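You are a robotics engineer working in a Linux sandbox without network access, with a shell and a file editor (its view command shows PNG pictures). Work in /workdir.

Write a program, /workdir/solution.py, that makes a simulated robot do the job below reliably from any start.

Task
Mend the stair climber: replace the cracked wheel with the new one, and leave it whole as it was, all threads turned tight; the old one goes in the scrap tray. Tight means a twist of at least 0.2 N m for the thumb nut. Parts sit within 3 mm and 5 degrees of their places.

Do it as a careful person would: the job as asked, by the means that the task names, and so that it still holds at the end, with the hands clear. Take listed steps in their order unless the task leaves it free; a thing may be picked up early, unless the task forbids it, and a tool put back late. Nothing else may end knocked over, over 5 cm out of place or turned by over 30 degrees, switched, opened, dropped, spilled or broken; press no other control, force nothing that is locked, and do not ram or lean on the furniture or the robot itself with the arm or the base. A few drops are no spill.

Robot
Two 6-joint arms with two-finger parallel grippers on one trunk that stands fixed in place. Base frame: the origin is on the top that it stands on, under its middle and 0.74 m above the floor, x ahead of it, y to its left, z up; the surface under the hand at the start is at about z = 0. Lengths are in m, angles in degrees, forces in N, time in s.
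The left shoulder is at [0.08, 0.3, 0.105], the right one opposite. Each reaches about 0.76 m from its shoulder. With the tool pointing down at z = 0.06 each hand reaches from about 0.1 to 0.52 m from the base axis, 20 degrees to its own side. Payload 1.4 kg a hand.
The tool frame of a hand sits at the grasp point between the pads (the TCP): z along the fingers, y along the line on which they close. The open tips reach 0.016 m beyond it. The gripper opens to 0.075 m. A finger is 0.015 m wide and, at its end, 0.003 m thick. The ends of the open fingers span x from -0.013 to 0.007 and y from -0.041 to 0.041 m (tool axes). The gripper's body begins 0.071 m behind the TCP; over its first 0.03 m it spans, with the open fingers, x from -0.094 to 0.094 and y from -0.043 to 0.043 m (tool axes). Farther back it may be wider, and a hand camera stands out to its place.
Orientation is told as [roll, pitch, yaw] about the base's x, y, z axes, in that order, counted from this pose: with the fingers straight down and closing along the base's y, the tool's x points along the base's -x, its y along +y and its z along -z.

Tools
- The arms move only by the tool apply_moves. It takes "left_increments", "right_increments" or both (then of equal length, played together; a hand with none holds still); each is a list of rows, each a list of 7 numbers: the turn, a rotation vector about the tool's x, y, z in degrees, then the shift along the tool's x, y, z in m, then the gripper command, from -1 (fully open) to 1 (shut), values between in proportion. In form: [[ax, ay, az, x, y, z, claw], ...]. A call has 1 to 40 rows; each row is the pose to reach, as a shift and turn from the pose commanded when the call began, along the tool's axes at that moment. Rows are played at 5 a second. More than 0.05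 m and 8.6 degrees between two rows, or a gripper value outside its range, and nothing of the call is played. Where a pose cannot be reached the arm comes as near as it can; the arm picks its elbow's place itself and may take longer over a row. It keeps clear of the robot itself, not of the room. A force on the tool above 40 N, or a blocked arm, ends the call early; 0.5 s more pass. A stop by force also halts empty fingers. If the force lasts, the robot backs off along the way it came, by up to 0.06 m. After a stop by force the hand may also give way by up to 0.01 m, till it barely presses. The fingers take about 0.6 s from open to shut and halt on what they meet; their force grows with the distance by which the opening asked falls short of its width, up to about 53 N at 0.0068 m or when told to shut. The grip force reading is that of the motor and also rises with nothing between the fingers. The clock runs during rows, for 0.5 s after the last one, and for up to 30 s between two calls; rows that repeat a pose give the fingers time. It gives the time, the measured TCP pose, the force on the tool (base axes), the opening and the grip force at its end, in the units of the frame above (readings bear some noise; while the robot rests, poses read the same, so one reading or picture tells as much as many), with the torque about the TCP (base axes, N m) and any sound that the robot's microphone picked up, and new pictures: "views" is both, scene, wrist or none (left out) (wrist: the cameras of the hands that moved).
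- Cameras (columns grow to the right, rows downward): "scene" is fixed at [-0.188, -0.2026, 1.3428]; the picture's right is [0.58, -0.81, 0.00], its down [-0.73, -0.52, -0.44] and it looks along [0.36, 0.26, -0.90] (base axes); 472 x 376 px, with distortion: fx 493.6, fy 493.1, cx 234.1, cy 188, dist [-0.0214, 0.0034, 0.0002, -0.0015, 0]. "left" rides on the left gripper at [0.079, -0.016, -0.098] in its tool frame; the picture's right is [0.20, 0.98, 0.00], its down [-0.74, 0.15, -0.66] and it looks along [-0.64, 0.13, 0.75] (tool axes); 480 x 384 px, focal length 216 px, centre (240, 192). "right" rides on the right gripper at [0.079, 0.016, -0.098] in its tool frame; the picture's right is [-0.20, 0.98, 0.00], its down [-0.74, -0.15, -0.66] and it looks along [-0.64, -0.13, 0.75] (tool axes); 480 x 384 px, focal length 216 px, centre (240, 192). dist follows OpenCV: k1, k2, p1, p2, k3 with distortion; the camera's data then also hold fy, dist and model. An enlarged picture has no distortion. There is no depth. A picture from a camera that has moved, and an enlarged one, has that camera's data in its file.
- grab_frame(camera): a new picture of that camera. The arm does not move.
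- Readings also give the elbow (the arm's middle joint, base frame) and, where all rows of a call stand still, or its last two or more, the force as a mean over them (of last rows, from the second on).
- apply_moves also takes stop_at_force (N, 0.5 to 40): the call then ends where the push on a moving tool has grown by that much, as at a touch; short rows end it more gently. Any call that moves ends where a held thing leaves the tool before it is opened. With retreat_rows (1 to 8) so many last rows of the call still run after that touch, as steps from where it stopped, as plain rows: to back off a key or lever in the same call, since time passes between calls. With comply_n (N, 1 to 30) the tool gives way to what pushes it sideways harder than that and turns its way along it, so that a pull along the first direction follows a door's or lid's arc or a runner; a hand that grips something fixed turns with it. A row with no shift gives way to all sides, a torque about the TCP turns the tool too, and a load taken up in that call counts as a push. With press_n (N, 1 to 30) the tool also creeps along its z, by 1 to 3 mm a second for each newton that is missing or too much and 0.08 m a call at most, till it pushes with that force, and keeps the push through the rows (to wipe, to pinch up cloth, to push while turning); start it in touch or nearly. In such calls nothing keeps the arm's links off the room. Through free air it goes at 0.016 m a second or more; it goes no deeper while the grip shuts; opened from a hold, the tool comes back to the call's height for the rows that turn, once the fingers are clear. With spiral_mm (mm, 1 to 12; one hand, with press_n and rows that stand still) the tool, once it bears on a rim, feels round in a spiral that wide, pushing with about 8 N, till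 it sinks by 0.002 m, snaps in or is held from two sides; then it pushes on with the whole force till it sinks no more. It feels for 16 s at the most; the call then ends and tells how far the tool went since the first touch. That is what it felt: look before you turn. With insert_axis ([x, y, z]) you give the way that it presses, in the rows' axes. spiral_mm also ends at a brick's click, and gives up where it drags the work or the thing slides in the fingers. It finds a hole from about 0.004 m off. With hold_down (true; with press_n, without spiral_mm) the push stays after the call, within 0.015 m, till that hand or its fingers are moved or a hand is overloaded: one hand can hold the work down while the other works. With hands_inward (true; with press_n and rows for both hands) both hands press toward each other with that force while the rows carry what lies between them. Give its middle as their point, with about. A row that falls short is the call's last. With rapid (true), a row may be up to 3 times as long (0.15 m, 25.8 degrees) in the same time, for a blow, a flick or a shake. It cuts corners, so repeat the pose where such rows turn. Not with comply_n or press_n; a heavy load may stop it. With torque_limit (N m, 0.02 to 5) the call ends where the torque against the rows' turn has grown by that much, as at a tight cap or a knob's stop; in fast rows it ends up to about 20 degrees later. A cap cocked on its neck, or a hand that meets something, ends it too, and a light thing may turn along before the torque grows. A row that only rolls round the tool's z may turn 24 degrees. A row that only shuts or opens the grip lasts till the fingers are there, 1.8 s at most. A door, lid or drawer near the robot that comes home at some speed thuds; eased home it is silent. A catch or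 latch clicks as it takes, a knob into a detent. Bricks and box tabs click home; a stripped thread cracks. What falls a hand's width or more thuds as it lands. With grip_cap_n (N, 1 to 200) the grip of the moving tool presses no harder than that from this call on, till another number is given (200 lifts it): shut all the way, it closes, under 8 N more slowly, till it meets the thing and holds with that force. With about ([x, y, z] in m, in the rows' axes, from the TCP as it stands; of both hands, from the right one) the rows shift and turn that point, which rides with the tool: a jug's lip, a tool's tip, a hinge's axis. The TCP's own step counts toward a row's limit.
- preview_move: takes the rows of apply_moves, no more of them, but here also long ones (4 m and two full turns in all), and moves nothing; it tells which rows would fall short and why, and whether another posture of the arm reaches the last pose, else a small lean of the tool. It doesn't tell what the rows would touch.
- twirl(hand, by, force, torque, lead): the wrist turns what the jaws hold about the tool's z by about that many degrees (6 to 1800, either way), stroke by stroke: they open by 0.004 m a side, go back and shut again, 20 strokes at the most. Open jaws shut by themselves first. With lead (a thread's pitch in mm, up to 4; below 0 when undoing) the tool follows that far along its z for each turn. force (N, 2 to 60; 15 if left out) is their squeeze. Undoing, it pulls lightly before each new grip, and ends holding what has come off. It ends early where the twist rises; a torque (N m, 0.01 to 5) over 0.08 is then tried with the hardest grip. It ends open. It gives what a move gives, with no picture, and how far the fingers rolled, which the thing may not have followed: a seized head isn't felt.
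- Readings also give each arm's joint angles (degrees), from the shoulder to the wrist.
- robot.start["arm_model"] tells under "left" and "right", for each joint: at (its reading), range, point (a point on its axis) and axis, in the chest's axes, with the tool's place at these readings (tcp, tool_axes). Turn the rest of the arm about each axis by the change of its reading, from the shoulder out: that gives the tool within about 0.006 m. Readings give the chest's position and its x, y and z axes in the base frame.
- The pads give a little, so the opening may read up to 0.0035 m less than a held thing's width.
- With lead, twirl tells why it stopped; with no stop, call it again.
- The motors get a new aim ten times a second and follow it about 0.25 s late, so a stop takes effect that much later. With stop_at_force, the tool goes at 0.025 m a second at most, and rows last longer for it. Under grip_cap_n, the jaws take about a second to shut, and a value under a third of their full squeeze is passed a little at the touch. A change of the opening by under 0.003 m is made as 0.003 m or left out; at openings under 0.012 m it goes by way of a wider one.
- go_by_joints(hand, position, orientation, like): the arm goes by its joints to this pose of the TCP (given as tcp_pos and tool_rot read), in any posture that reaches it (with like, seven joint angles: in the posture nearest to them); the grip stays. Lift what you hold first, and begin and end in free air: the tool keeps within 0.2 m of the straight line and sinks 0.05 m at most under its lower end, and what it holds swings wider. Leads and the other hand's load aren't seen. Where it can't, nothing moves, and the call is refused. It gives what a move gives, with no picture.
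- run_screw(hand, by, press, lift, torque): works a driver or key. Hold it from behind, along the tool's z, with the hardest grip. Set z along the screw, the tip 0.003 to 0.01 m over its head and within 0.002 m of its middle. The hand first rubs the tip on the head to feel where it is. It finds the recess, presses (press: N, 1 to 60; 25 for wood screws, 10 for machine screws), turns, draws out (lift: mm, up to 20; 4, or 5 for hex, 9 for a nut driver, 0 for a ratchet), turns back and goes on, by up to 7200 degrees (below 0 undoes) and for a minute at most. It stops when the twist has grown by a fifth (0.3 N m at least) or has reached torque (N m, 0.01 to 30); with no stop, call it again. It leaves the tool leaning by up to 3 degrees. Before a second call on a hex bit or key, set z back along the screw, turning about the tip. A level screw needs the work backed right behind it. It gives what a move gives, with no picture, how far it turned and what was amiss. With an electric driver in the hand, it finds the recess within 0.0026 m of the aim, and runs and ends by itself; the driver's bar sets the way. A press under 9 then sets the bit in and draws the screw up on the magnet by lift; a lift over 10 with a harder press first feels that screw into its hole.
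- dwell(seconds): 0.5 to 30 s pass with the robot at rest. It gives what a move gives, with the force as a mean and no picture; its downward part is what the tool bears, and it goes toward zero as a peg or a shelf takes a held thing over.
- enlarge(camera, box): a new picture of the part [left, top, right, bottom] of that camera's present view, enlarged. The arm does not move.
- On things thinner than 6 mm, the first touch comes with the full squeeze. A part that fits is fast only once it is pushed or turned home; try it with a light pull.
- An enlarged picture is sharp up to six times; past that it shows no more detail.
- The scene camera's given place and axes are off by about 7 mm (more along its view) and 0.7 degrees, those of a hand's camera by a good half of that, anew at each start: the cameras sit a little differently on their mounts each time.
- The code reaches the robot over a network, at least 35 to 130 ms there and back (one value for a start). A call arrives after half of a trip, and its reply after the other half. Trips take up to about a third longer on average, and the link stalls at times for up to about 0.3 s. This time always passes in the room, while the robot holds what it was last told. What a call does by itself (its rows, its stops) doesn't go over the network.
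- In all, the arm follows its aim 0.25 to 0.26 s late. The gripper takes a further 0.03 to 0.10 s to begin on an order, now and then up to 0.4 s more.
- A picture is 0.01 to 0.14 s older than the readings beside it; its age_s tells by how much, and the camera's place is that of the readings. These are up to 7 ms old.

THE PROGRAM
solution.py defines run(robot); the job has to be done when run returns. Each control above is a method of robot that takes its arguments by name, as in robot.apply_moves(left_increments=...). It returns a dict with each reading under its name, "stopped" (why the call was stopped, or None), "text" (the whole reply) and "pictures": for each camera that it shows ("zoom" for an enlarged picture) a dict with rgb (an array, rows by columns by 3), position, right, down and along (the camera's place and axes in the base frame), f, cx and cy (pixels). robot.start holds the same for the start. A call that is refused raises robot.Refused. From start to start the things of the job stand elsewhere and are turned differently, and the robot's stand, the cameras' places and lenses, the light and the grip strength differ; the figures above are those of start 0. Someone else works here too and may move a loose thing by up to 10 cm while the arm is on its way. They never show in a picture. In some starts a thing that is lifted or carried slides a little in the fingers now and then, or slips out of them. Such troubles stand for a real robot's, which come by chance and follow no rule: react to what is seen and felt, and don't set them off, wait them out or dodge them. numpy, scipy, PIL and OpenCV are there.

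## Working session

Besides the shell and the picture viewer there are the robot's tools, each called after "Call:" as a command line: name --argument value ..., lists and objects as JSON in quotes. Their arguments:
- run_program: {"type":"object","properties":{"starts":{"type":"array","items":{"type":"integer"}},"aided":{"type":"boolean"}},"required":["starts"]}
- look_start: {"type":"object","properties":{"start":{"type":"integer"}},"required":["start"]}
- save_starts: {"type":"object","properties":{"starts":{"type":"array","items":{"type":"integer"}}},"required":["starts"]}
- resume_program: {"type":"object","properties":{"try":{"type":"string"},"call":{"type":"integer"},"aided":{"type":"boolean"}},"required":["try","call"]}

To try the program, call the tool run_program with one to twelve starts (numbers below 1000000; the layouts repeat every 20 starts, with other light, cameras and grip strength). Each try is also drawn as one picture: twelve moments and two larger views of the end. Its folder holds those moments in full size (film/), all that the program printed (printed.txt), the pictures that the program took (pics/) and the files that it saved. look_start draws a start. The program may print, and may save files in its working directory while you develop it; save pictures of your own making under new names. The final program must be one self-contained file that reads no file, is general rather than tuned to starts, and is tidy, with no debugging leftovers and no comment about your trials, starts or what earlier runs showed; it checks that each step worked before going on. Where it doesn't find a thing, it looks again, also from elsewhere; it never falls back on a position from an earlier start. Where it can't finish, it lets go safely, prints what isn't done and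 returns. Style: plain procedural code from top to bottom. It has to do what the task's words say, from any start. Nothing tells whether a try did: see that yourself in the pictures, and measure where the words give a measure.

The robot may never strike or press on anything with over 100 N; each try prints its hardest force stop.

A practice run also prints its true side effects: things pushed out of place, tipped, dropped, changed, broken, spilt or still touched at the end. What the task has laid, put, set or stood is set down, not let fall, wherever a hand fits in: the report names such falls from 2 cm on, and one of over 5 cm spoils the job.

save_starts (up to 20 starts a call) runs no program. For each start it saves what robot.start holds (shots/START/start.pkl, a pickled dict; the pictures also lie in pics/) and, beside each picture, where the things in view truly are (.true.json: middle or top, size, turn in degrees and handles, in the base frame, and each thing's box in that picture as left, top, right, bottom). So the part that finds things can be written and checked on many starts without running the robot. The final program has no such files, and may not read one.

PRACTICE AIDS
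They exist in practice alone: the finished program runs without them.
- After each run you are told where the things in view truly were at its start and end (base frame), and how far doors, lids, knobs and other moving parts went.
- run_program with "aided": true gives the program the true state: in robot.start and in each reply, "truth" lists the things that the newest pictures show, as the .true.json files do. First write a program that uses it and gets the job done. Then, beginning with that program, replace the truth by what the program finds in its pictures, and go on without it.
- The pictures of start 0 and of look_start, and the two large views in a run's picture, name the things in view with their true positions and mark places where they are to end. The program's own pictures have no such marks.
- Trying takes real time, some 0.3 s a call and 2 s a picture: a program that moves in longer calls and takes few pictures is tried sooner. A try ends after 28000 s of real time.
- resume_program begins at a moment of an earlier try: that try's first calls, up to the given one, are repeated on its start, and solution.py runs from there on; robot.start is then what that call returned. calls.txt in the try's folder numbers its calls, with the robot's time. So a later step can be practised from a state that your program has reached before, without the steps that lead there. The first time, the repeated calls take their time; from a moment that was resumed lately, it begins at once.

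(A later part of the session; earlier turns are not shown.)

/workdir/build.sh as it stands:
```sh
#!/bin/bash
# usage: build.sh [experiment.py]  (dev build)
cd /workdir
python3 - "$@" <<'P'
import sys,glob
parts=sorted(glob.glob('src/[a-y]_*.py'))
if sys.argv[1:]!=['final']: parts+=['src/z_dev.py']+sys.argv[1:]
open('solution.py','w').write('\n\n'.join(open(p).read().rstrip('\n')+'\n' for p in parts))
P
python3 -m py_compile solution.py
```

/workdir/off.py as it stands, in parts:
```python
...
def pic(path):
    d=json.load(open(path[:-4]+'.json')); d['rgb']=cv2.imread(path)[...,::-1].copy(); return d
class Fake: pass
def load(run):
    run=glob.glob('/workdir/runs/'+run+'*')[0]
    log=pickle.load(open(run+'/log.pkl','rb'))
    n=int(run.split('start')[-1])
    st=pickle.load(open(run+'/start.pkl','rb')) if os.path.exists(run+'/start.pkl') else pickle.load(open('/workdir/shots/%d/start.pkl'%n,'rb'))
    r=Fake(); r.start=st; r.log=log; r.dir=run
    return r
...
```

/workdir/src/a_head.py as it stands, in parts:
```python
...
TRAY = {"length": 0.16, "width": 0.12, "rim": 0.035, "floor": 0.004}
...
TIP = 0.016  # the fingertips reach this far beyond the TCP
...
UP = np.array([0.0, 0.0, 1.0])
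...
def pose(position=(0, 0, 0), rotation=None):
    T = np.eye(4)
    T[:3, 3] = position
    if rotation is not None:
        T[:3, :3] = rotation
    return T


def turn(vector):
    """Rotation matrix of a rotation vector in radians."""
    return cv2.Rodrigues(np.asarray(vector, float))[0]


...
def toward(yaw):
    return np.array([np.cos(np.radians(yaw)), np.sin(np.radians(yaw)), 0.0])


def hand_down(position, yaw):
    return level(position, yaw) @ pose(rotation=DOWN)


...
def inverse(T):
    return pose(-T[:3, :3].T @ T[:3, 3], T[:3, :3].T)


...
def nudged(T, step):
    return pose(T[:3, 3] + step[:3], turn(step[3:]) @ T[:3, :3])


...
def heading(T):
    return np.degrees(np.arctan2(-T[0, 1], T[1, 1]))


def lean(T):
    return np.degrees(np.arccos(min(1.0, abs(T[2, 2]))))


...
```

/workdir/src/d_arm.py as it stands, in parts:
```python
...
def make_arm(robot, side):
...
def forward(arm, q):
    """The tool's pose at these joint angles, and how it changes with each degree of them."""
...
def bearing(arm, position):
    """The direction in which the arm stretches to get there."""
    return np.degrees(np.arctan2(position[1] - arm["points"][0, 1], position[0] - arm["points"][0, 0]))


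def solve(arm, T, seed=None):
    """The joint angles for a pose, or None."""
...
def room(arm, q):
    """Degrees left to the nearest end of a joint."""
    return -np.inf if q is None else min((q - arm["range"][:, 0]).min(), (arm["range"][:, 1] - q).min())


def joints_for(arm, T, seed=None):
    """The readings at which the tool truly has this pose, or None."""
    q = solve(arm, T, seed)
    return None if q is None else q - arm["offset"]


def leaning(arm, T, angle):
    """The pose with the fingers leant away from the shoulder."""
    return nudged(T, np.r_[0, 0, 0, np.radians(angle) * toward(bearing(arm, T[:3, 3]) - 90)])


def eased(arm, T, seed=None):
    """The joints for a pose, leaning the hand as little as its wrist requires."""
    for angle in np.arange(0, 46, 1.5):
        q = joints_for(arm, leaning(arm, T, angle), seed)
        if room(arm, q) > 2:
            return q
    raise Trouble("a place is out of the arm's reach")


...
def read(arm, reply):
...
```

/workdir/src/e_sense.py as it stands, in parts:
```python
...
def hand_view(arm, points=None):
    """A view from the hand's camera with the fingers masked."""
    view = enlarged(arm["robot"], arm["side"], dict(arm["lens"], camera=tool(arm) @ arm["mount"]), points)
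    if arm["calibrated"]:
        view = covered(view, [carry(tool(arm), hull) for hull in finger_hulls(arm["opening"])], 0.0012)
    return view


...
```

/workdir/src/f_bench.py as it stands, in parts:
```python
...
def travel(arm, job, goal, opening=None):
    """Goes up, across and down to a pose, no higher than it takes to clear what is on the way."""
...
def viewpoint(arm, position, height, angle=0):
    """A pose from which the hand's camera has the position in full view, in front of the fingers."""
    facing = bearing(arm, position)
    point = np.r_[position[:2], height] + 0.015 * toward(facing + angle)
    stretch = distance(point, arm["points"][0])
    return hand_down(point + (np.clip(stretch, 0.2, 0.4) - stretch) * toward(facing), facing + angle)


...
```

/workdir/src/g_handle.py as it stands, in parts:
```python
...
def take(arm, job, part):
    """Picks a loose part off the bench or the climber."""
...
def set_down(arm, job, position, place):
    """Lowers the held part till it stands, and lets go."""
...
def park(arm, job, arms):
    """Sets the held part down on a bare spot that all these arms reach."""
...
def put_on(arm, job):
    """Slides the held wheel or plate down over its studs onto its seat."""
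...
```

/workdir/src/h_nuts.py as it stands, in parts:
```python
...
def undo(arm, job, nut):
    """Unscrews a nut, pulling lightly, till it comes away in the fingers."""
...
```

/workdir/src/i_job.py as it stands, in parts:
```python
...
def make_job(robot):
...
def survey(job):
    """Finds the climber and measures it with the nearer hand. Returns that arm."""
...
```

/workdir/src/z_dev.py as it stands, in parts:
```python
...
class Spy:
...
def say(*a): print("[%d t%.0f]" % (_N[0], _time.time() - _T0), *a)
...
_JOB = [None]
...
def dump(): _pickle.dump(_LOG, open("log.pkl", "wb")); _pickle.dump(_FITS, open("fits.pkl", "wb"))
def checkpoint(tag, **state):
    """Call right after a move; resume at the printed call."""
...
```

View /workdir/tmp/m.png

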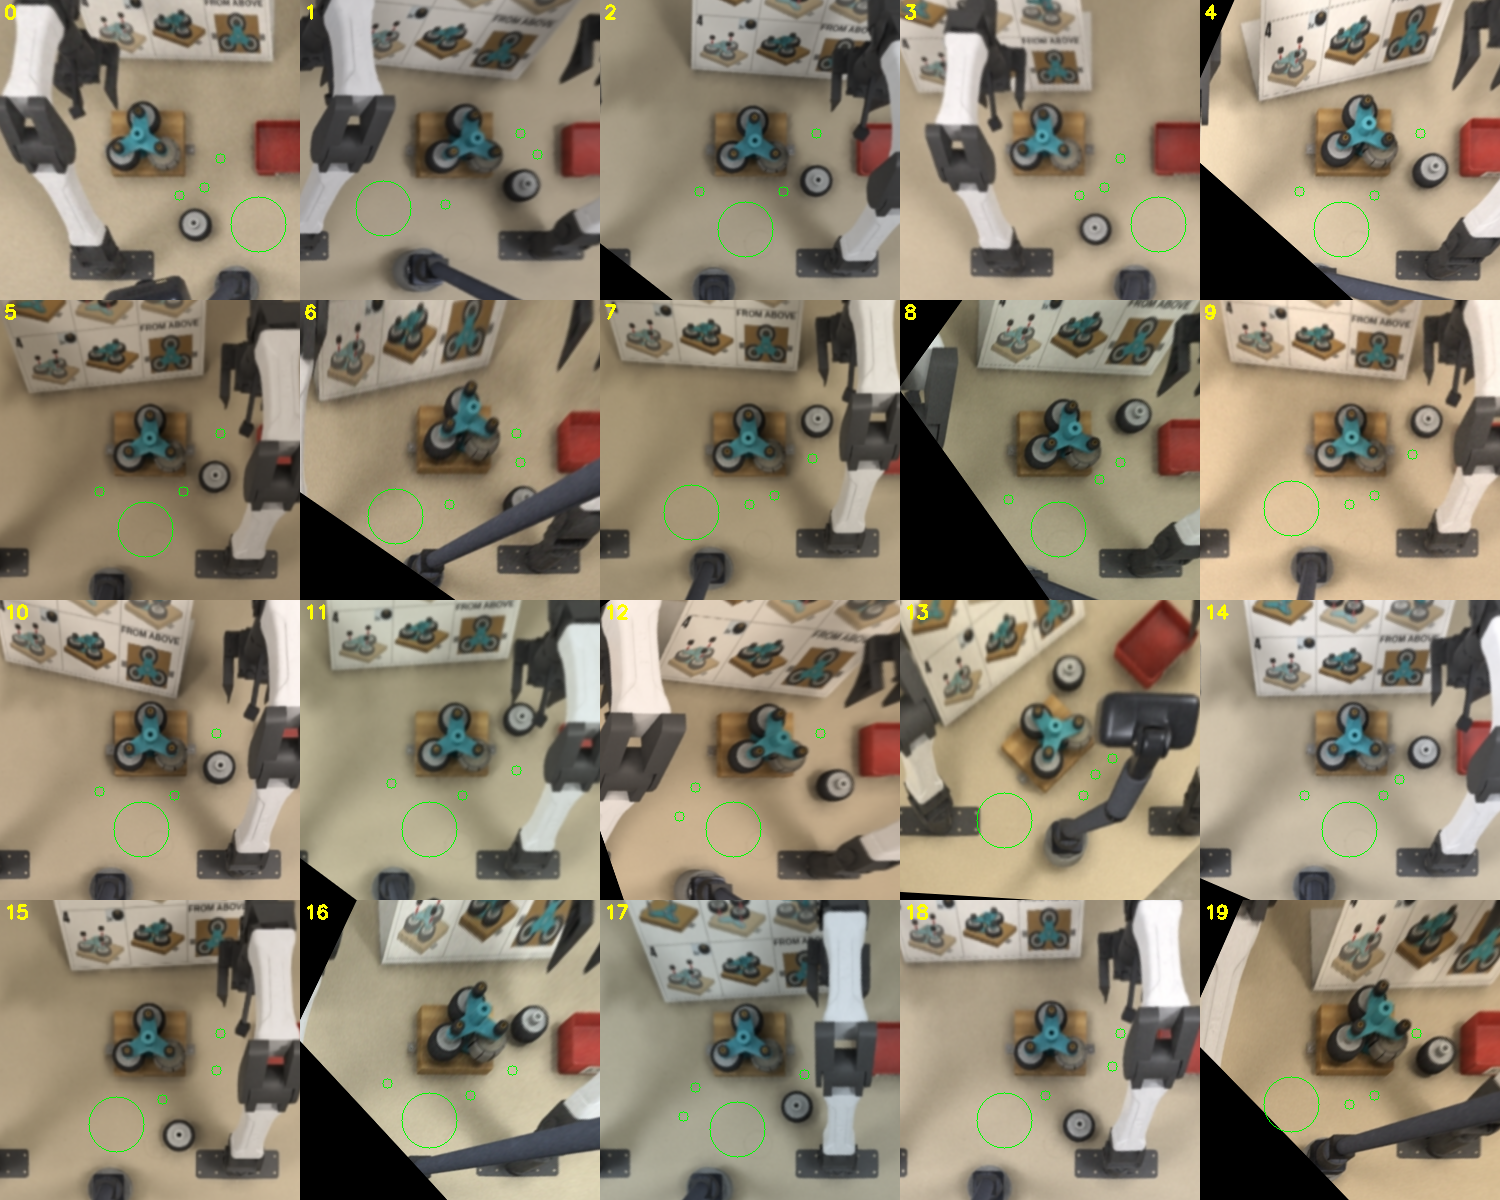

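```bash
cd /workdir && cat > t2.py <<'P'
from off import *
r=Fake(); r.start=pickle.load(open('shots/4/start.pkl','rb')); job=make_job(r)
for arm in job['arms']:
    print(arm['range'].tolist(), arm['at'], arm['q'])
    p=np.array([0.335,-0.09 if arm['side']=='right' else 0.2,0.11]); b=bearing(arm,p)
    for a in (-116,-90,0,90,116):
        q=joints_for(arm,hand_down(p,b+a)); print(a,q,room(arm,q))
P
python3 t2.py
```

```text
[[-148.0, 173.0], [-88.0, 118.0], [2.0, 175.0], [-88.0, 88.0], [2.0, 178.0], [-118.0, 118.0]] [ 0.49 24.7  76.45 78.96 89.21  0.78] [ 0.48 24.72 76.46 78.9  89.2   0.79]
-116 [  28.19    0.99  107.07   71.94   90.   -107.77] 10.22959204074381
-90 [ 28.51   5.26 102.55  72.18  90.   -81.45] 15.817573422930849
0 [19.96 14.16 92.09 73.75 90.   -0.  ] 14.24806627312482
90 [ 11.4    5.28 102.54  72.18  90.    81.44] 15.81569119217805
116 [ 11.72   1.   107.06  71.94  90.   107.75] 10.247006929076505
[[-148.0, 173.0], [-88.0, 118.0], [2.0, 175.0], [-88.0, 88.0], [2.0, 178.0], [-118.0, 118.0]] [ 0.56 25.43 73.59 81.45 89.39  0.77] [ 0.58 25.45 73.56 81.48 89.39  0.79]
-116 [ 30.46  12.54  94.09  73.37  90.   109.09] 8.908349362756653
-90 [30.12 16.91 88.55 74.53 90.   82.75] 13.469587276481832
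0 [37.37 26.56 75.18 78.26 90.    0.  ] 9.735591615161837
90 [ 44.62  16.9   88.57  74.53  90.   -82.75] 13.47025185767437
116 [  44.27   12.53   94.11   73.37   90.   -109.1 ] 8.898000783955737
```

```bash
cd /workdir && python3 - <<'P'
s=open('src/d_arm.py').read()
old=s[s.index('def leaning'):s.index('def eased')]
new='''def leaning(arm, T, angle):
    """The pose with the fingers leant away from the shoulder, about their ends."""
    ends = pose(UP * (TIP - 0.004))
    return nudged(T @ ends, np.r_[0, 0, 0, np.radians(angle) * toward(bearing(arm, T[:3, 3]) - 90)]) @ inverse(ends)


'''
s=s.replace(old,new)
open('src/d_arm.py','w').write(s)
P
cat > t2.py <<'P'
from off import *
r=Fake(); r.start=pickle.load(open('shots/4/start.pkl','rb')); job=make_job(r)
arm=job['arms'][0]; print(arm['points'])
for z in (0.02,0.05,0.09,0.13):
    out=[]
    for d in np.arange(0.12,0.72,0.04):
        p=arm['points'][0]*[1,1,0]+toward(-30)*d+UP*z
        try: out.append('%.2f:%d'%(d,lean(forward(arm,eased(arm,hand_down(p,-30)))[0])))
        except Trouble: out.append('%.2f:-'%d)
    print(z,*out)
P
python3 t2.py
cat > exp/e5.py <<'P'
def run(robot):
    robot = Spy(robot)
    try:
        job = make_job(robot); _JOB[0] = job
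        arm = survey(job)
        say("climber", job["climber"][:3, 3], heading(job["climber"]), "tray", job["tray"][:3, 3], "spare", job["spare"]["pose"][:3, 3], [p["spot"] for p in job["parts"] if p["spot"] is not None])
        for k, nut in enumerate(job["nuts"]):
            undo(arm, job, nut)
            park(arm, job, [arm])
        checkpoint("nuts", job=job, arm=arm)
        take(arm, job, job["plate"])
        park(arm, job, [arm])
        checkpoint("plate", job=job, arm=arm)
        take(arm, job, job["cracked"])
        checkpoint("cracked", job=job, arm=arm)
        travel(arm, job, viewpoint(arm, job["tray"][:3, 3], 0.12))
        hand_view(arm)
        set_down(arm, job, job["tray"][:3, 3] + UP * TRAY["floor"], "tray")
        checkpoint("tray", job=job, arm=arm)
        take(arm, job, job["spare"])
        checkpoint("spare", job=job, arm=arm)
        put_on(arm, job)
        checkpoint("wheelon", job=job, arm=arm)
        take(arm, job, job["plate"])
        checkpoint("plate2", job=job, arm=arm)
        put_on(arm, job)
        checkpoint("plateon", job=job, arm=arm)
    finally:
        dump()
P
./build.sh exp/e5.py
```

```text
[[0.06 0.3  0.06]
 [0.08 0.3  0.11]
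 [0.19 0.3  0.35]
 [0.44 0.3  0.36]
 [0.48 0.3  0.28]
 [0.44 0.3  0.25]]
0.02 0.12:0 0.16:0 0.20:0 0.24:0 0.28:0 0.32:0 0.36:0 0.40:0 0.44:0 0.48:4 0.52:12 0.56:21 0.60:30 0.64:39 0.68:-
0.05 0.12:0 0.16:0 0.20:0 0.24:0 0.28:0 0.32:0 0.36:0 0.40:0 0.44:0 0.48:6 0.52:15 0.56:24 0.60:31 0.64:40 0.68:-
0.09 0.12:0 0.16:0 0.20:0 0.24:0 0.28:0 0.32:0 0.36:0 0.40:0 0.44:4 0.48:10 0.52:18 0.56:27 0.60:34 0.64:43 0.68:-
0.13 0.12:0 0.16:0 0.20:0 0.24:0 0.28:0 0.32:0 0.36:0 0.40:4 0.44:9 0.48:15 0.52:22 0.56:31 0.60:39 0.64:- 0.68:-
```

Call:
run_program --starts '[4]' --aided true

```text
start 4: the program crashed; ended at 39 s after 21 calls; force stops 0; side effects: none; picture: runs/016_start4/film.png
truly, at the start (base frame, m): wheel middle [0.275, -0.266, 0.02], turned 58.0 degrees; wheel middle [0.389, -0.09, 0.045], turned -90.0 degrees; wheel middle [0.308, -0.043, 0.045], turned -90.0 degrees; star plate middle [0.348, -0.09, 0.08], turned -90.0 degrees; thumb nut middle [0.389, -0.09, 0.078], turned -90.0 degrees; thumb nut middle [0.308, -0.043, 0.078], turned -90.0 degrees; thumb nut middle [0.308, -0.137, 0.078], turned -90.0 degrees; cracked wheel middle [0.308, -0.137, 0.045], turned -90.0 degrees; scrap tray top [0.33, -0.425, 0.004], turned -90.0 degrees; scrap tray middle [0.33, -0.425, 0.018], turned -90.0 degrees; stock carton middle [0.475, 0.475, 0.025], turned -91.0 degrees; stock carton middle [0.285, 0.475, 0.025], turned -89.0 degrees; leaflet middle [0.59, -0.049, 0.133], turned -76.0 degrees; stock carton middle [0.665, 0.475, 0.025], turned -89.0 degrees; stock carton middle [0.475, -0.655, 0.025], turned -89.0 degrees; stock carton middle [0.285, -0.655, 0.025], turned -91.0 degrees
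truly, at the end (base frame, m): wheel middle [0.275, -0.266, 0.02], turned 58.0 degrees; wheel middle [0.389, -0.09, 0.045], turned -90.0 degrees; wheel middle [0.308, -0.043, 0.045], turned -90.0 degrees; star plate middle [0.348, -0.09, 0.08], turned -90.0 degrees; thumb nut middle [0.389, -0.09, 0.079], turned 133.0 degrees; thumb nut middle [0.308, -0.043, 0.078], turned -90.0 degrees; thumb nut middle [0.308, -0.137, 0.078], turned -90.0 degrees; cracked wheel middle [0.308, -0.137, 0.045], turned -90.0 degrees; scrap tray top [0.33, -0.425, 0.004], turned -90.0 degrees; leaflet middle [0.59, -0.049, 0.133], turned -76.0 degrees; stock carton middle [0.475, 0.475, 0.025], turned -91.0 degrees; stock carton middle [0.285, 0.475, 0.025], turned -89.0 degrees; stock carton middle [0.665, 0.475, 0.025], turned -89.0 degrees; scrap tray middle [0.33, -0.425, 0.018], turned -90.0 degrees
])]
[7 t11] >> undo nut
[8 t17]   travel   | tcp [371.15 -97.97 105.56] yaw -82.7 lean 2.5 w 43.0 F [3.5, 1.5, 0.9] Mz 0.04 
[9 t18]       fit 0.86 [ 0.45 -1.34  0.53] [-0.14  0.24 -0.18]
[9 t18]   align  True off [ 0.15 -0.11  0.63  2.49  1.27  0.03] | tcp [370.27 -96.73 105.22] yaw -82.5 lean 2.2 w 43.0 F [3.5, 1.5, 0.9] Mz 0.04 
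[9 t18]   see nut True | tcp [370.27 -96.73 105.22] yaw -82.5 lean 2.2 w 43.0 F [3.5, 1.5, 0.9] Mz 0.04 
[11 t21]       fit 0.81 [-0.96  1.37 -0.16] [0.06 0.09 0.17]
[11 t21]   align  True off [-0.06 -0.18  0.66  2.47  1.37 -0.01] | tcp [377.42 -93.23  88.22] yaw -83.1 lean 0.2 w 43.0 F [3.0, 1.7, 0.9] Mz 0.01 
[11 t21]   see nut True | tcp [377.42 -93.23  88.22] yaw -83.1 lean 0.2 w 43.0 F [3.0, 1.7, 0.9] Mz 0.01 
[15 t30]   settle   | tcp [376.55 -91.16 108.  ] yaw -83.0 lean 0.3 w 43.0 F [0.8, -1.0, 1.7] Mz 0.01 
[17 t34]       fit 0.83 [ 1.19 -1.75 -0.81] [ 0.1   0.04 -0.23]
[17 t34]   align  True off [ 0.37 -0.19  0.46  2.69  1.47  0.18] | tcp [375.6  -90.12  90.26] yaw -82.5 lean 0.2 w 43.0 F [1.4, -0.4, 1.1] Mz -0.04 
[17 t34]   see nut True | tcp [375.6  -90.12  90.26] yaw -82.5 lean 0.2 w 43.0 F [1.4, -0.4, 1.1] Mz -0.04 
[17 t34]   straddle nut True | tcp [375.6  -90.12  90.26] yaw -82.5 lean 0.2 w 43.0 F [1.4, -0.4, 1.1] Mz -0.04 
[18 t44]   swing   | tcp [379.1  -92.36  92.2 ] yaw 148.2 lean 0.1 w 24.6 F [1.2, 0.4, -0.3] Mz -0.05 TRUE [('thumb nut', (0.389, -0.09, 0.079), 140.0, 0)]
[19 t51]   swing   | tcp [ 372.53 -107.67   84.96] yaw -81.3 lean 4.4 w 42.6 F [3.1, -3.0, 2.4] Mz 0.11 TRUE [('thumb nut', (0.389, -0.09, 0.079), 139.0, 0)]
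[20 t52]       fit 0.75 [-1.46  3.04  1.32] [ 0.14 -0.09  0.09]
[20 t52]   align  True off [-0.11 -0.02  0.52  2.58  1.58 -0.21] | tcp [ 374.1  -110.58   83.61] yaw -81.4 lean 4.6 w 42.6 F [3.1, -3.0, 2.4] Mz 0.11 
[21 t59]   swing   | tcp [373.2  -71.84  97.77] yaw 147.5 lean 2.2 w 0.0 F [3.6, 3.8, 1.3] Mz -0.06 TRUE [('thumb nut', (0.389, -0.09, 0.079), 133.0, 0)]
Traceback (most recent call last):
  File "solution.py", line 1464, in run
    undo(arm, job, nut)
    ~~~~^^^^^^^^^^^^^^^
  File "solution.py", line 1433, in g
    r = f(*a, **k)
  File "solution.py", line 1263, in undo
    raise Trouble("a nut has left its stud")
<run_path>.Trouble: a nut has left its stud
```

```bash
cd /workdir && cat exp/nutlib.py; head -20 runs/016_start4/printed.txt; cat > t2.py <<'P'
from off import *
r=load('016_start4')
for n in (8,18,19):
    name,k,rep=r.log[n-1]
    print(n,name,{a:b for a,b in k.items() if 'incr' not in a}); print(np.array(k['right_increments'])*[1,1,1,1000,1000,1000,1]); print(rep['text'])
P
python3 t2.py
```

```text
def roll_path(arm, centre, yaws, rises):
    path, seed = [], None
    for yaw, rise in zip(yaws, rises):
        seed = joints_for(arm, hand_down(centre + UP * rise, yaw), seed); path.append(seed)
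    return path
def ends(arm, c):
    b = bearing(arm, c); out = []
    for s in (-1, 1):
        a = 112
        while abs(joints_for(arm, hand_down(c, b + s * a))[5]) > 112: a -= 2
        out.append(b + s * a)
    return out
def nuts(): return [t for t in truth("thumb nut") if t[0][2] != 0.078 or t[1] != -90]
def see_held(arm, guess):
    T = tool(arm) @ guess
    view = hand_view(arm, around(T, 0.02, 0, 0.015))
    seen, s = best_fit(view, lambda e: ring_outline(), T, [0.003, 0.003, 0.003, 0.5, 0.5, 0.1], 0.006, 0.7)
    return inverse(tool(arm)) @ seen

def swing(arm, axis, z, yaw_to, dz, step=20, centre=False, **options):
    T = tool(arm); b = bearing(arm, axis); y0 = b + wrapped(heading(T) - b)
    n = int(abs(yaw_to - y0) / step) + 1; o = (T[:3, 3] - axis) * [1, 1, 0]; path = [arm["q"]]
    for share in np.arange(1, n + 1) / n:
        a = (yaw_to - y0) * share
        p = axis * [1, 1, 0] + carry(level((0, 0, 0), a), o) * (1 - share * centre) + UP * (z + dz * share)
        path.append(joints_for(arm, hand_down(p, y0 + a), path[-1]))
    return follow(arm, path[1:], free=centre, **options)
[3 t4]       fit 0.93 [-1.95 -2.54  4.39] [ 0.11 -0.22 -0.06]
[4 t7]   travel   | tcp [ 300.1 -117.6  155.6] yaw 36.4 lean 0.6 w 50.1 F [1.5, 0.7, 1.5] Mz 0.02 
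[5 t9]       fit 0.75 [ 1.09 -0.61  1.45] [ 2.69 -1.3   0.73]
[5 t9]       fit 0.90 [0.69 0.39 0.3 ] [ 0.3  -0.57 -0.04]
[5 t9]       fit 0.81 [0.53 0.4  0.32] [ 0.32 -0.47 -0.02]
[5 t9]       fit 0.81 [0.51 0.39 0.33] [ 0.31 -0.46 -0.03]
[7 t11] climber [ 0.32 -0.09  0.  ] 0.6950470963374776 tray [ 0.31 -0.43  0.  ] spare [ 0.26 -0.27  0.  ] [array([0.21, 0.02, 0.  ]), array([ 0.36, -0.26,  0.  ]), array([ 0.23, -0.19,  0.  ]), array([ 0.13, -0.09,  0.  ])]
[7 t11] >> undo nut
[8 t17]   travel   | tcp [371.15 -97.97 105.56] yaw -82.7 lean 2.5 w 43.0 F [3.5, 1.5, 0.9] Mz 0.04 
[9 t18]       fit 0.86 [ 0.45 -1.34  0.53] [-0.14  0.24 -0.18]
[9 t18]   align  True off [ 0.15 -0.11  0.63  2.49  1.27  0.03] | tcp [370.27 -96.73 105.22] yaw -82.5 lean 2.2 w 43.0 F [3.5, 1.5, 0.9] Mz 0.04 
[9 t18]   see nut True | tcp [370.27 -96.73 105.22] yaw -82.5 lean 2.2 w 43.0 F [3.5, 1.5, 0.9] Mz 0.04 
[11 t21]       fit 0.81 [-0.96  1.37 -0.16] [0.06 0.09 0.17]
[11 t21]   align  True off [-0.06 -0.18  0.66  2.47  1.37 -0.01] | tcp [377.42 -93.23  88.22] yaw -83.1 lean 0.2 w 43.0 F [3.0, 1.7, 0.9] Mz 0.01 
[11 t21]   see nut True | tcp [377.42 -93.23  88.22] yaw -83.1 lean 0.2 w 43.0 F [3.0, 1.7, 0.9] Mz 0.01 
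[15 t30]   settle   | tcp [376.55 -91.16 108.  ] yaw -83.0 lean 0.3 w 43.0 F [0.8, -1.0, 1.7] Mz 0.01 
[17 t34]       fit 0.83 [ 1.19 -1.75 -0.81] [ 0.1   0.04 -0.23]
[17 t34]   align  True off [ 0.37 -0.19  0.46  2.69  1.47  0.18] | tcp [375.6  -90.12  90.26] yaw -82.5 lean 0.2 w 43.0 F [1.4, -0.4, 1.1] Mz -0.04 
[17 t34]   see nut True | tcp [375.6  -90.12  90.26] yaw -82.5 lean 0.2 w 43.0 F [1.4, -0.4, 1.1] Mz -0.04 
[17 t34]   straddle nut True | tcp [375.6  -90.12  90.26] yaw -82.5 lean 0.2 w 43.0 F [1.4, -0.4, 1.1] Mz -0.04 
8 apply_moves {}
[[  0.     0.     0.     0.     0.     0.    -0.13]
 [ -0.97   1.44   3.94  -0.3   -0.19   0.54  -0.13]
 [ -1.89   2.91   7.91  -0.78  -0.41   0.95  -0.13]
 [ -2.1    2.83  14.51  -5.89  -1.88   0.95  -0.13]
 [ -2.29   2.74  21.12 -10.99  -3.35   0.91  -0.13]
 [ -2.46   2.64  27.72 -16.08  -4.81   0.85  -0.13]
 [ -2.87   1.24  34.3  -26.54  -6.79   1.77  -0.13]
 [ -3.05   1.14  40.9  -31.6   -8.31   1.59  -0.13]
 [ -3.21   1.03  47.51 -36.64  -9.81   1.39  -0.13]
 [ -3.35   0.92  54.11 -41.68 -11.27   1.17  -0.13]
 [ -3.47   0.82  60.71 -46.7  -12.71   0.92  -0.13]
 [ -3.66   0.53  67.31 -44.88 -13.01  -3.41  -0.13]
 [ -2.6   -0.15  73.94 -49.33 -17.73  -2.68  -0.13]
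 [ -2.68  -0.29  80.55 -54.31 -19.02  -2.9   -0.13]
 [ -2.75  -0.42  87.16 -59.28 -20.3   -3.12  -0.13]
 [ -2.79  -0.54  93.77 -64.25 -21.55  -3.34  -0.13]
 [ -2.81  -0.63 100.38 -69.22 -22.78  -3.56  -0.13]
 [ -2.83  -0.67 106.2  -74.45 -18.67  -3.81  -0.13]
 [ -4.19  -2.01 112.77 -84.84 -20.72 -11.57  -0.13]
 [ -1.36   0.41 119.44 -85.92 -21.1    0.43  -0.13]
 [ -2.71  -0.81 119.12 -83.14 -25.84   4.91  -0.13]
 [ -3.66   0.33 120.19 -84.21 -22.76  12.92  -0.13]
 [ -2.71  -0.81 119.12 -82.69 -25.68  22.9   -0.13]
 [ -2.71  -0.81 119.12 -82.47 -25.59  31.88  -0.13]
 [ -2.71  -0.81 119.12 -82.25 -25.52  40.87  -0.13]
 [ -2.71  -0.81 119.12 -82.25 -25.52  40.87  -0.13]
 [ -2.71  -0.81 119.12 -82.25 -25.52  40.87  -0.13]]
time_s: 13.6
left_tcp_pos: [0.3981, 0.2939, 0.1162]
left_tool_rot: [-0.8, 0.1, 0.3]
left_force: [-0.6, -0.2, -0.2]
left_mean force: [-0.14, 0.04, 0.03]
left_moment: [0.0, 0.04, 0.0]
left_width: 0.075
left_grasp_force: 0.1
left_joint angles: [0.5, 24.7, 0.0, 76.4, 78.9, 89.2, 0.8]
left_elbow: [0.19, 0.2991, 0.3451]
right_tcp_pos: [0.3809, -0.0884, 0.1089]
right_tool_rot: [0.3, 1.5, -82.6]
right_force: [3.5, 1.5, 0.9]
right_mean force: [3.71, 1.69, 1.2]
right_moment: [0.01, 0.07, 0.04]
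right_width: 0.043
right_grasp_force: 0.0
right_joint angles: [26.6, 20.4, 0.0, 84.5, 74.4, 88.6, 109.2]
right_elbow: [0.1601, -0.25, 0.3531]
right joints allow a turn about the tool's z of: [0.0, -230.0]
chest position: [-0.0, -0.0001, 0.1052]
chest axes: [[1.0, 0.0, 0.0], [0.0, 1.0, 0.0], [0.0, 0.0, 1.0]]
18 apply_moves {'rapid': True}
[[   0.      0.      0.      0.      0.      0.      1.  ]
 [  -0.44   -0.46  -19.23   -2.17    2.37   -5.47    1.  ]
 [  -0.33   -0.49  -39.35    2.11   -0.43   -4.97    1.  ]
 [  -0.23   -0.51  -58.67    1.57   -0.7    -4.61    1.  ]
 [  -0.13   -0.49  -77.99    1.16   -0.82   -4.32    1.  ]
 [  -0.03   -0.44  -97.31    0.93   -0.76   -4.17    1.  ]
 [   0.05   -0.35 -116.63    0.92   -0.53   -4.21    1.  ]
 [  -1.37   -1.49 -135.98    1.1    -0.56   -9.27    1.  ]
 [  -1.27   -1.69 -155.3     1.48   -0.21   -9.76    1.  ]
 [  -1.15   -1.94 -174.62    2.01    0.11  -10.49    1.  ]
 [   0.85    1.95  166.03    2.65    0.37  -11.45    1.  ]
 [   0.49    1.86  146.71    3.33    0.55  -12.61    1.  ]
 [   0.08    1.83  128.19   -0.96    3.07  -14.1     1.  ]
 [   0.08    1.83  128.19   -0.96    3.07  -14.1     1.  ]
 [   0.08    1.83  128.19   -0.96    3.07  -14.1     1.  ]]
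time_s: 31.2
left_tcp_pos: [0.3981, 0.294, 0.1162]
left_tool_rot: [-0.8, 0.1, 0.3]
left_force: [-0.2, -1.2, -0.4]
left_mean force: [0.44, -0.39, -0.14]
left_moment: [0.01, -0.03, -0.02]
left_width: 0.075
left_grasp_force: 0.1
left_joint angles: [0.5, 24.7, 0.0, 76.4, 78.9, 89.2, 0.8]
left_elbow: [0.19, 0.2991, 0.3451]
right_tcp_pos: [0.3882, -0.0826, 0.0931]
right_tool_rot: [-3.2, -0.5, 148.1]
right_force: [1.2, 0.4, -0.3]
right_mean force: [0.92, 1.09, -0.26]
right_moment: [0.5, -0.6, -0.05]
right_width: 0.0246
right_grasp_force: 52.3
right_joint angles: [38.9, 20.8, 0.0, 87.1, 69.2, 88.4, -109.1]
right_elbow: [0.149, -0.228, 0.3521]
right joints allow a turn about the tool's z of: [240.0, 0.0]
chest position: [-0.0, -0.0001, 0.1052]
chest axes: [[1.0, 0.0, 0.0], [0.0, 1.0, 0.0], [0.0, 0.0, 1.0]]
19 apply_moves {'rapid': True}
[[   0.      0.      0.      0.      0.      0.     -0.13]
 [  -1.5    -0.31   20.72   -3.68   -0.96   10.94   -0.13]
 [  -1.53   -0.     40.76    0.77    2.24   11.45   -0.13]
 [  -1.51    0.29   59.99    0.3     2.79   11.94   -0.13]
 [  -1.44    0.61   79.23   -0.08    3.04   12.21   -0.13]
 [  -1.3     0.93   98.46   -0.29    3.02   12.24   -0.13]
 [  -1.09    1.24  117.69   -0.28    2.76   12.03   -0.13]
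 [   0.66    0.3   136.89   -0.31    2.52    6.81   -0.13]
 [   0.92    0.26  156.12    0.06    2.17    6.21   -0.13]
 [   1.2     0.15  175.35    0.52    1.9     5.49   -0.13]
 [  -1.25    0.05 -165.4     1.      1.75    4.68   -0.13]
 [  -1.15    0.24 -146.17    1.37    1.75    3.88   -0.13]
 [  -0.93    0.36 -127.73   -3.39   -0.52    3.33   -0.13]
 [  -0.93    0.36 -127.73   -3.39   -0.52    3.33   -0.13]
 [  -0.93    0.36 -127.73   -3.39   -0.52    3.33   -0.13]]
time_s: 35.0
left_tcp_pos: [0.3981, 0.294, 0.1162]
left_tool_rot: [-0.8, 0.1, 0.3]
left_force: [-0.3, 0.0, 0.1]
left_mean force: [0.29, -0.22, -0.03]
left_moment: [-0.02, 0.0, -0.01]
left_width: 0.075
left_grasp_force: 0.1
left_joint angles: [0.5, 24.7, 0.0, 76.4, 78.9, 89.2, 0.8]
left_elbow: [0.19, 0.2991, 0.3451]
right_tcp_pos: [0.3838, -0.0999, 0.0871]
right_tool_rot: [0.7, -1.8, -81.5]
right_force: [3.1, -3.0, 2.4]
right_mean force: [3.22, -2.62, 1.4]
right_moment: [-0.02, -0.02, 0.11]
right_width: 0.0426
right_grasp_force: 0.6
right_joint angles: [26.2, 20.8, 0.0, 88.2, 70.8, 91.9, 107.7]
right_elbow: [0.162, -0.2499, 0.3521]
right joints allow a turn about the tool's z of: [0.0, -240.0]
chest position: [-0.0, -0.0001, 0.1052]
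chest axes: [[1.0, 0.0, 0.0], [0.0, 1.0, 0.0], [0.0, 0.0, 1.0]]
```

```bash
cd /workdir && cat >> off.py <<'P'
def aims(r,side,upto=None):
    """commanded joints and readings after each move"""
    arm=make_arm(r,side); T=forward(arm,arm['q'])[0]; out=[]
    for n,(name,k,rep) in enumerate(r.log[:upto],1):
        if name=='apply_moves' and side+'_increments' in k:
            row=np.array(k[side+'_increments'][-1]); T=T@pose(row[3:6],turn(np.radians(row[:3]))); read(arm,rep)
            if rep['stopped']: T=forward(arm,arm['q'])[0]
            out.append((n,solve(arm,T,arm['q']),arm['q'].copy(),rep))
    return out
P
cat > t2.py <<'P'
from off import *
for run in ('016_start4','015_start4'):
  r=load(run)
  for n,a,q,rep in aims(r,'right',32): print(n,a,a-q,rep['right_moment'],rep['time_s'])
P
python3 t2.py
```

```text
1 [ 0.57 22.32 68.6  84.22 89.37  0.78] [-0.1  -0.89 -1.21  0.76  0.02  0.  ] [0.01, 0.0, 0.02] 1.9
2 [ 0.57 22.32 68.6  84.22 89.37  0.78] [-0.03 -0.89 -1.07  0.71  0.02 -0.03] [-0.01, -0.04, -0.04] 2.9
4 [37.11 16.77 78.5  84.78 90.01  0.74] [ 0.22 -0.4   0.6  -0.54  0.51  0.25] [0.0, 0.07, 0.02] 6.4
8 [ 26.61  19.02  85.17  73.71  89.08 109.4 ] [-0.01 -1.35  0.69 -0.67  0.39  0.16] [0.01, 0.07, 0.04] 13.6
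10 [ 27.19  19.55  88.87  67.9   88.5  110.47] [ 0.37 -0.9   0.48 -0.51 -0.05  0.55] [-0.07, 0.05, 0.01] 15.7
12 [ 27.39  19.41  83.24  73.38  88.4  109.39] [ 0.29 -0.95 -1.1   0.71 -0.2  -0.38] [0.03, -0.01, 0.0] 17.6
13 [ 27.    21.2   84.88  72.    88.4  109.94] [ 0.07  0.87  1.03 -0.93 -0.09  0.12] [-0.03, 0.03, 0.0] 20.2
14 [ 27.4   20.95  85.4   71.67  89.   110.5 ] [ 0.56  1.2   0.43 -0.48  0.64  0.85] [0.01, 0.02, 0.01] 22.7
15 [ 27.71  21.28  84.8   72.11  89.28 110.59] [ 0.36  1.14  0.56 -0.65  0.35  0.26] [-0.01, 0.05, 0.01] 25.3
16 [ 26.73  21.46  88.72  67.94  87.79 108.91] [-0.21  1.01  0.58 -0.7  -0.66 -0.72] [-0.05, 0.02, -0.04] 27.3
18 [  38.63   19.71   87.47   69.05   88.29 -110.94] [-0.31 -1.15  0.35 -0.12 -0.2  -1.84] [0.5, -0.6, -0.05] 31.2
19 [ 27.09  19.64  88.84  67.79  88.28 109.82] [ 0.85 -1.2   0.63 -3.04 -3.65  2.08] [-0.02, -0.02, 0.11] 35.0
21 [  42.69   19.13   87.23   67.     89.6  -105.71] [-0.06 -1.51  1.13 -1.03  0.55 -1.1 ] [0.0, 0.05, -0.06] 39.1
1 [ 0.56 21.45 67.33 86.16 89.36  0.77] [-0.1  -1.19 -0.58  0.63  0.01  0.01] [0.0, 0.0, 0.02] 2.3
2 [ 0.56 21.45 67.33 86.16 89.36  0.77] [-0.1  -1.15 -0.62  0.71  0.01  0.01] [-0.02, -0.01, 0.0] 3.2
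4 [37.04 21.97 72.9  85.8  90.66 -0.44] [ 0.05  0.93 -1.05  0.68  0.46 -0.73] [0.04, 0.02, -0.03] 5.8
7 [ 25.68  -0.82 107.98  68.94  89.39 104.01] [ 0.05 -0.96  0.65 -0.66  0.45  0.7 ] [0.01, 0.07, 0.05] 11.3
9 [ 25.9    1.71 112.    64.24  88.02 104.29] [ 0.22  0.88  0.55 -0.57 -0.63  0.42] [-0.09, 0.04, 0.01] 13.7
11 [  42.54   -0.44  111.13   66.79   89.01 -103.33] [-0.27 -1.36  0.22  1.56  0.53 -1.62] [0.44, -0.39, -0.04] 17.6
12 [ 25.94  -0.08 112.03  64.25  88.35 104.37] [ 0.14 -0.84  0.53 -0.49  0.11  1.07] [-0.04, 0.03, 0.0] 21.4
14 [  41.88    0.09  110.3    65.89   89.03 -103.65] [-0.33 -1.29 -0.16  0.55  0.63 -1.93] [0.5, -0.59, -0.07] 25.4
15 [ 25.79  -0.05 111.72  64.65  89.01 104.57] [ 0.09 -0.91  0.7  -0.64  0.49  0.98] [0.0, 0.06, 0.03] 29.2
17 [  42.11   -0.15  110.48   67.16   89.14 -103.51] [-0.42 -1.31  0.06  1.49  0.63 -1.71] [0.41, -0.38, -0.1] 33.1
18 [ 25.78  -0.12 111.73  64.63  89.11 104.47] [ 0.08 -0.88  0.53 -0.63  0.39  0.79] [0.01, 0.08, 0.01] 36.9
20 [  42.28   -0.18  110.21   66.07   88.64 -103.54] [-0.28 -1.55 -0.03  0.39  0.32 -1.78] [0.46, -0.58, -0.07] 40.9
21 [ 25.8   -0.13 111.43  64.83  89.16 104.29] [ 0.04 -1.11  0.79 -0.68  0.44  0.94] [0.05, 0.06, 0.03] 44.7
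23 [  41.93   -0.6   110.53   67.43   88.67 -103.58] [-0.29 -1.57  0.23  1.57  0.52 -1.29] [0.48, -0.42, -0.07] 48.6
24 [ 25.69  -0.42 111.62  64.9   89.2  104.48] [-0.02 -0.96  0.87 -0.84  0.43  0.79] [0.01, 0.06, 0.03] 52.4
26 [  42.3    -0.3   110.3    67.5    88.69 -103.38] [-0.19 -1.44  0.45  1.16  0.57 -1.65] [0.43, -0.59, -0.07] 56.3
27 [ 25.77  -0.2  111.47  64.97  89.24 104.4 ] [-0.04 -1.12  0.84 -0.73  0.42  0.71] [0.02, 0.08, 0.03] 60.1
29 [  42.21   -0.58  110.33   67.67   89.2  -103.51] [-0.4  -1.35 -0.15  1.97  0.76 -1.69] [0.45, -0.44, -0.05] 64.0
30 [ 25.73  -0.37 111.39  65.14  89.13 104.32] [ 0.02 -0.91  0.72 -0.67  0.36  0.73] [0.03, 0.04, -0.01] 67.8
32 [  42.38   -0.38  110.     67.94   88.65 -103.48] [-0.25 -1.41  0.17  1.5   0.35 -1.49] [0.38, -0.47, -0.06] 71.9
```

```bash
cd /workdir && cat >> off.py <<'P'
class Replay:
    def __init__(s,r):
        s.start=r.start; s.log=r.log; s.n=0; s.k=0; s.Refused=Exception
        s.files=[f for f in sorted(glob.glob(r.dir+'/pics/*.png'),key=lambda f:int(os.path.basename(f).split('_')[0])) if not os.path.basename(f).startswith('000')]
    def __getattr__(s,name):
        def call(**k):
            nm,kk,rep=s.log[s.n]; s.n+=1; assert nm==name,(nm,name,s.n); rep=dict(rep)
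            if name in('enlarge','grab_frame'): rep['pictures']={'zoom':pic(s.files[s.k])}; s.k+=1
            return rep
        return call
P
cat > t2.py <<'P'
from off import *
import off
r=load('016_start4'); A={n:a for n,a,q,rep in aims(r,'right')}
R=Replay(r); job=make_job(R)
f=off.follow
def follow(arm,path,*a,**k):
    before=arm['aim']; out=f(arm,path,*a,**k); print(R.n,'goal',path[-1],'q-goal',arm['q']-path[-1],'record-true',arm['aim']-A[R.n]); 
    if R.n in(4,): print(np.array(path))
    return out
off.follow=follow
arm=survey(job)
try: undo(arm,job,job['nuts'][0])
except Trouble as e: print(e)
P
python3 t2.py
```

```text
1 goal [ 0.57 23.22 69.4  84.87 89.37  0.78] q-goal [ 0.1  -0.01  0.41 -1.41 -0.02 -0.  ] record-true [-0.   -0.01  0.41 -1.41 -0.   -0.  ]
4 goal [36.53 17.66 78.46 83.87 90.    0.  ] q-goal [ 0.36 -0.49 -0.56  1.45 -0.5   0.49] record-true [ 0.18 -0.5   0.2  -1.56  0.59 -0.18]
[[ 3.43 21.5  72.12 83.11 89.38  0.3 ]
 [ 6.4  20.02 74.19 82.85 89.42 -0.08]
 [ 9.48 18.78 75.91 82.7  89.48 -0.34]
 [12.66 17.78 77.29 82.65 89.54 -0.49]
 [15.94 17.02 78.34 82.69 89.6  -0.55]
 [19.3  16.5  79.05 82.81 89.67 -0.54]
 [22.71 16.24 79.45 83.01 89.74 -0.46]
 [26.16 16.23 79.51 83.28 89.8  -0.35]
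 [29.63 16.48 79.24 83.63 89.87 -0.22]
 [33.09 16.99 78.63 84.06 89.94 -0.09]
 [36.53 17.76 77.67 84.57 90.    0.  ]
 [36.53 17.66 78.46 83.87 90.    0.  ]]
8 goal [ 27.17  19.71  83.99  73.01  88.71 109.74] q-goal [-0.54  0.65  0.49  1.37 -0.03 -0.5 ] record-true [ 0.16 -0.21  0.11  0.02  0.24 -0.21]
10 goal [ 26.94  20.24  88.19  68.56  88.73 109.69] q-goal [-0.11  0.2   0.2  -0.16 -0.18  0.22] record-true [ 0.15 -0.21  0.32 -0.14  0.23 -0.22]
12 goal [ 27.15  20.08  84.38  72.59  88.64 109.74] q-goal [-0.06  0.28 -0.04  0.09 -0.03  0.04] record-true [ 0.17 -0.22  0.3  -0.06  0.23 -0.21]
16 goal [ 27.15  20.31  88.16  68.57  88.64 109.74] q-goal [-0.21  0.14 -0.03  0.06 -0.19 -0.1 ] record-true [ 0.02 -0.25  0.22  0.05  0.25  0.27]
18 goal [  39.09   20.47   86.79   69.78   88.53 -110.09] q-goal [-0.16  0.38  0.33 -0.61 -0.05  0.99] record-true [ 0.06 -0.13  0.12  0.08  0.25  0.31]
19 goal [ 26.72  20.3   88.24  68.5   88.53 109.54] q-goal [-0.48  0.54 -0.03  2.33  3.4  -1.8 ] record-true [-0.45  0.3   0.17  2.39  0.26 -1.53]
21 goal [  42.8    19.85   87.2    69.88   88.42 -106.47] q-goal [-0.05  0.79 -1.09 -1.85  0.63  1.86] record-true [-0.29 -0.18  0.77  2.23 -0.58 -1.31]
a nut has left its stud
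```

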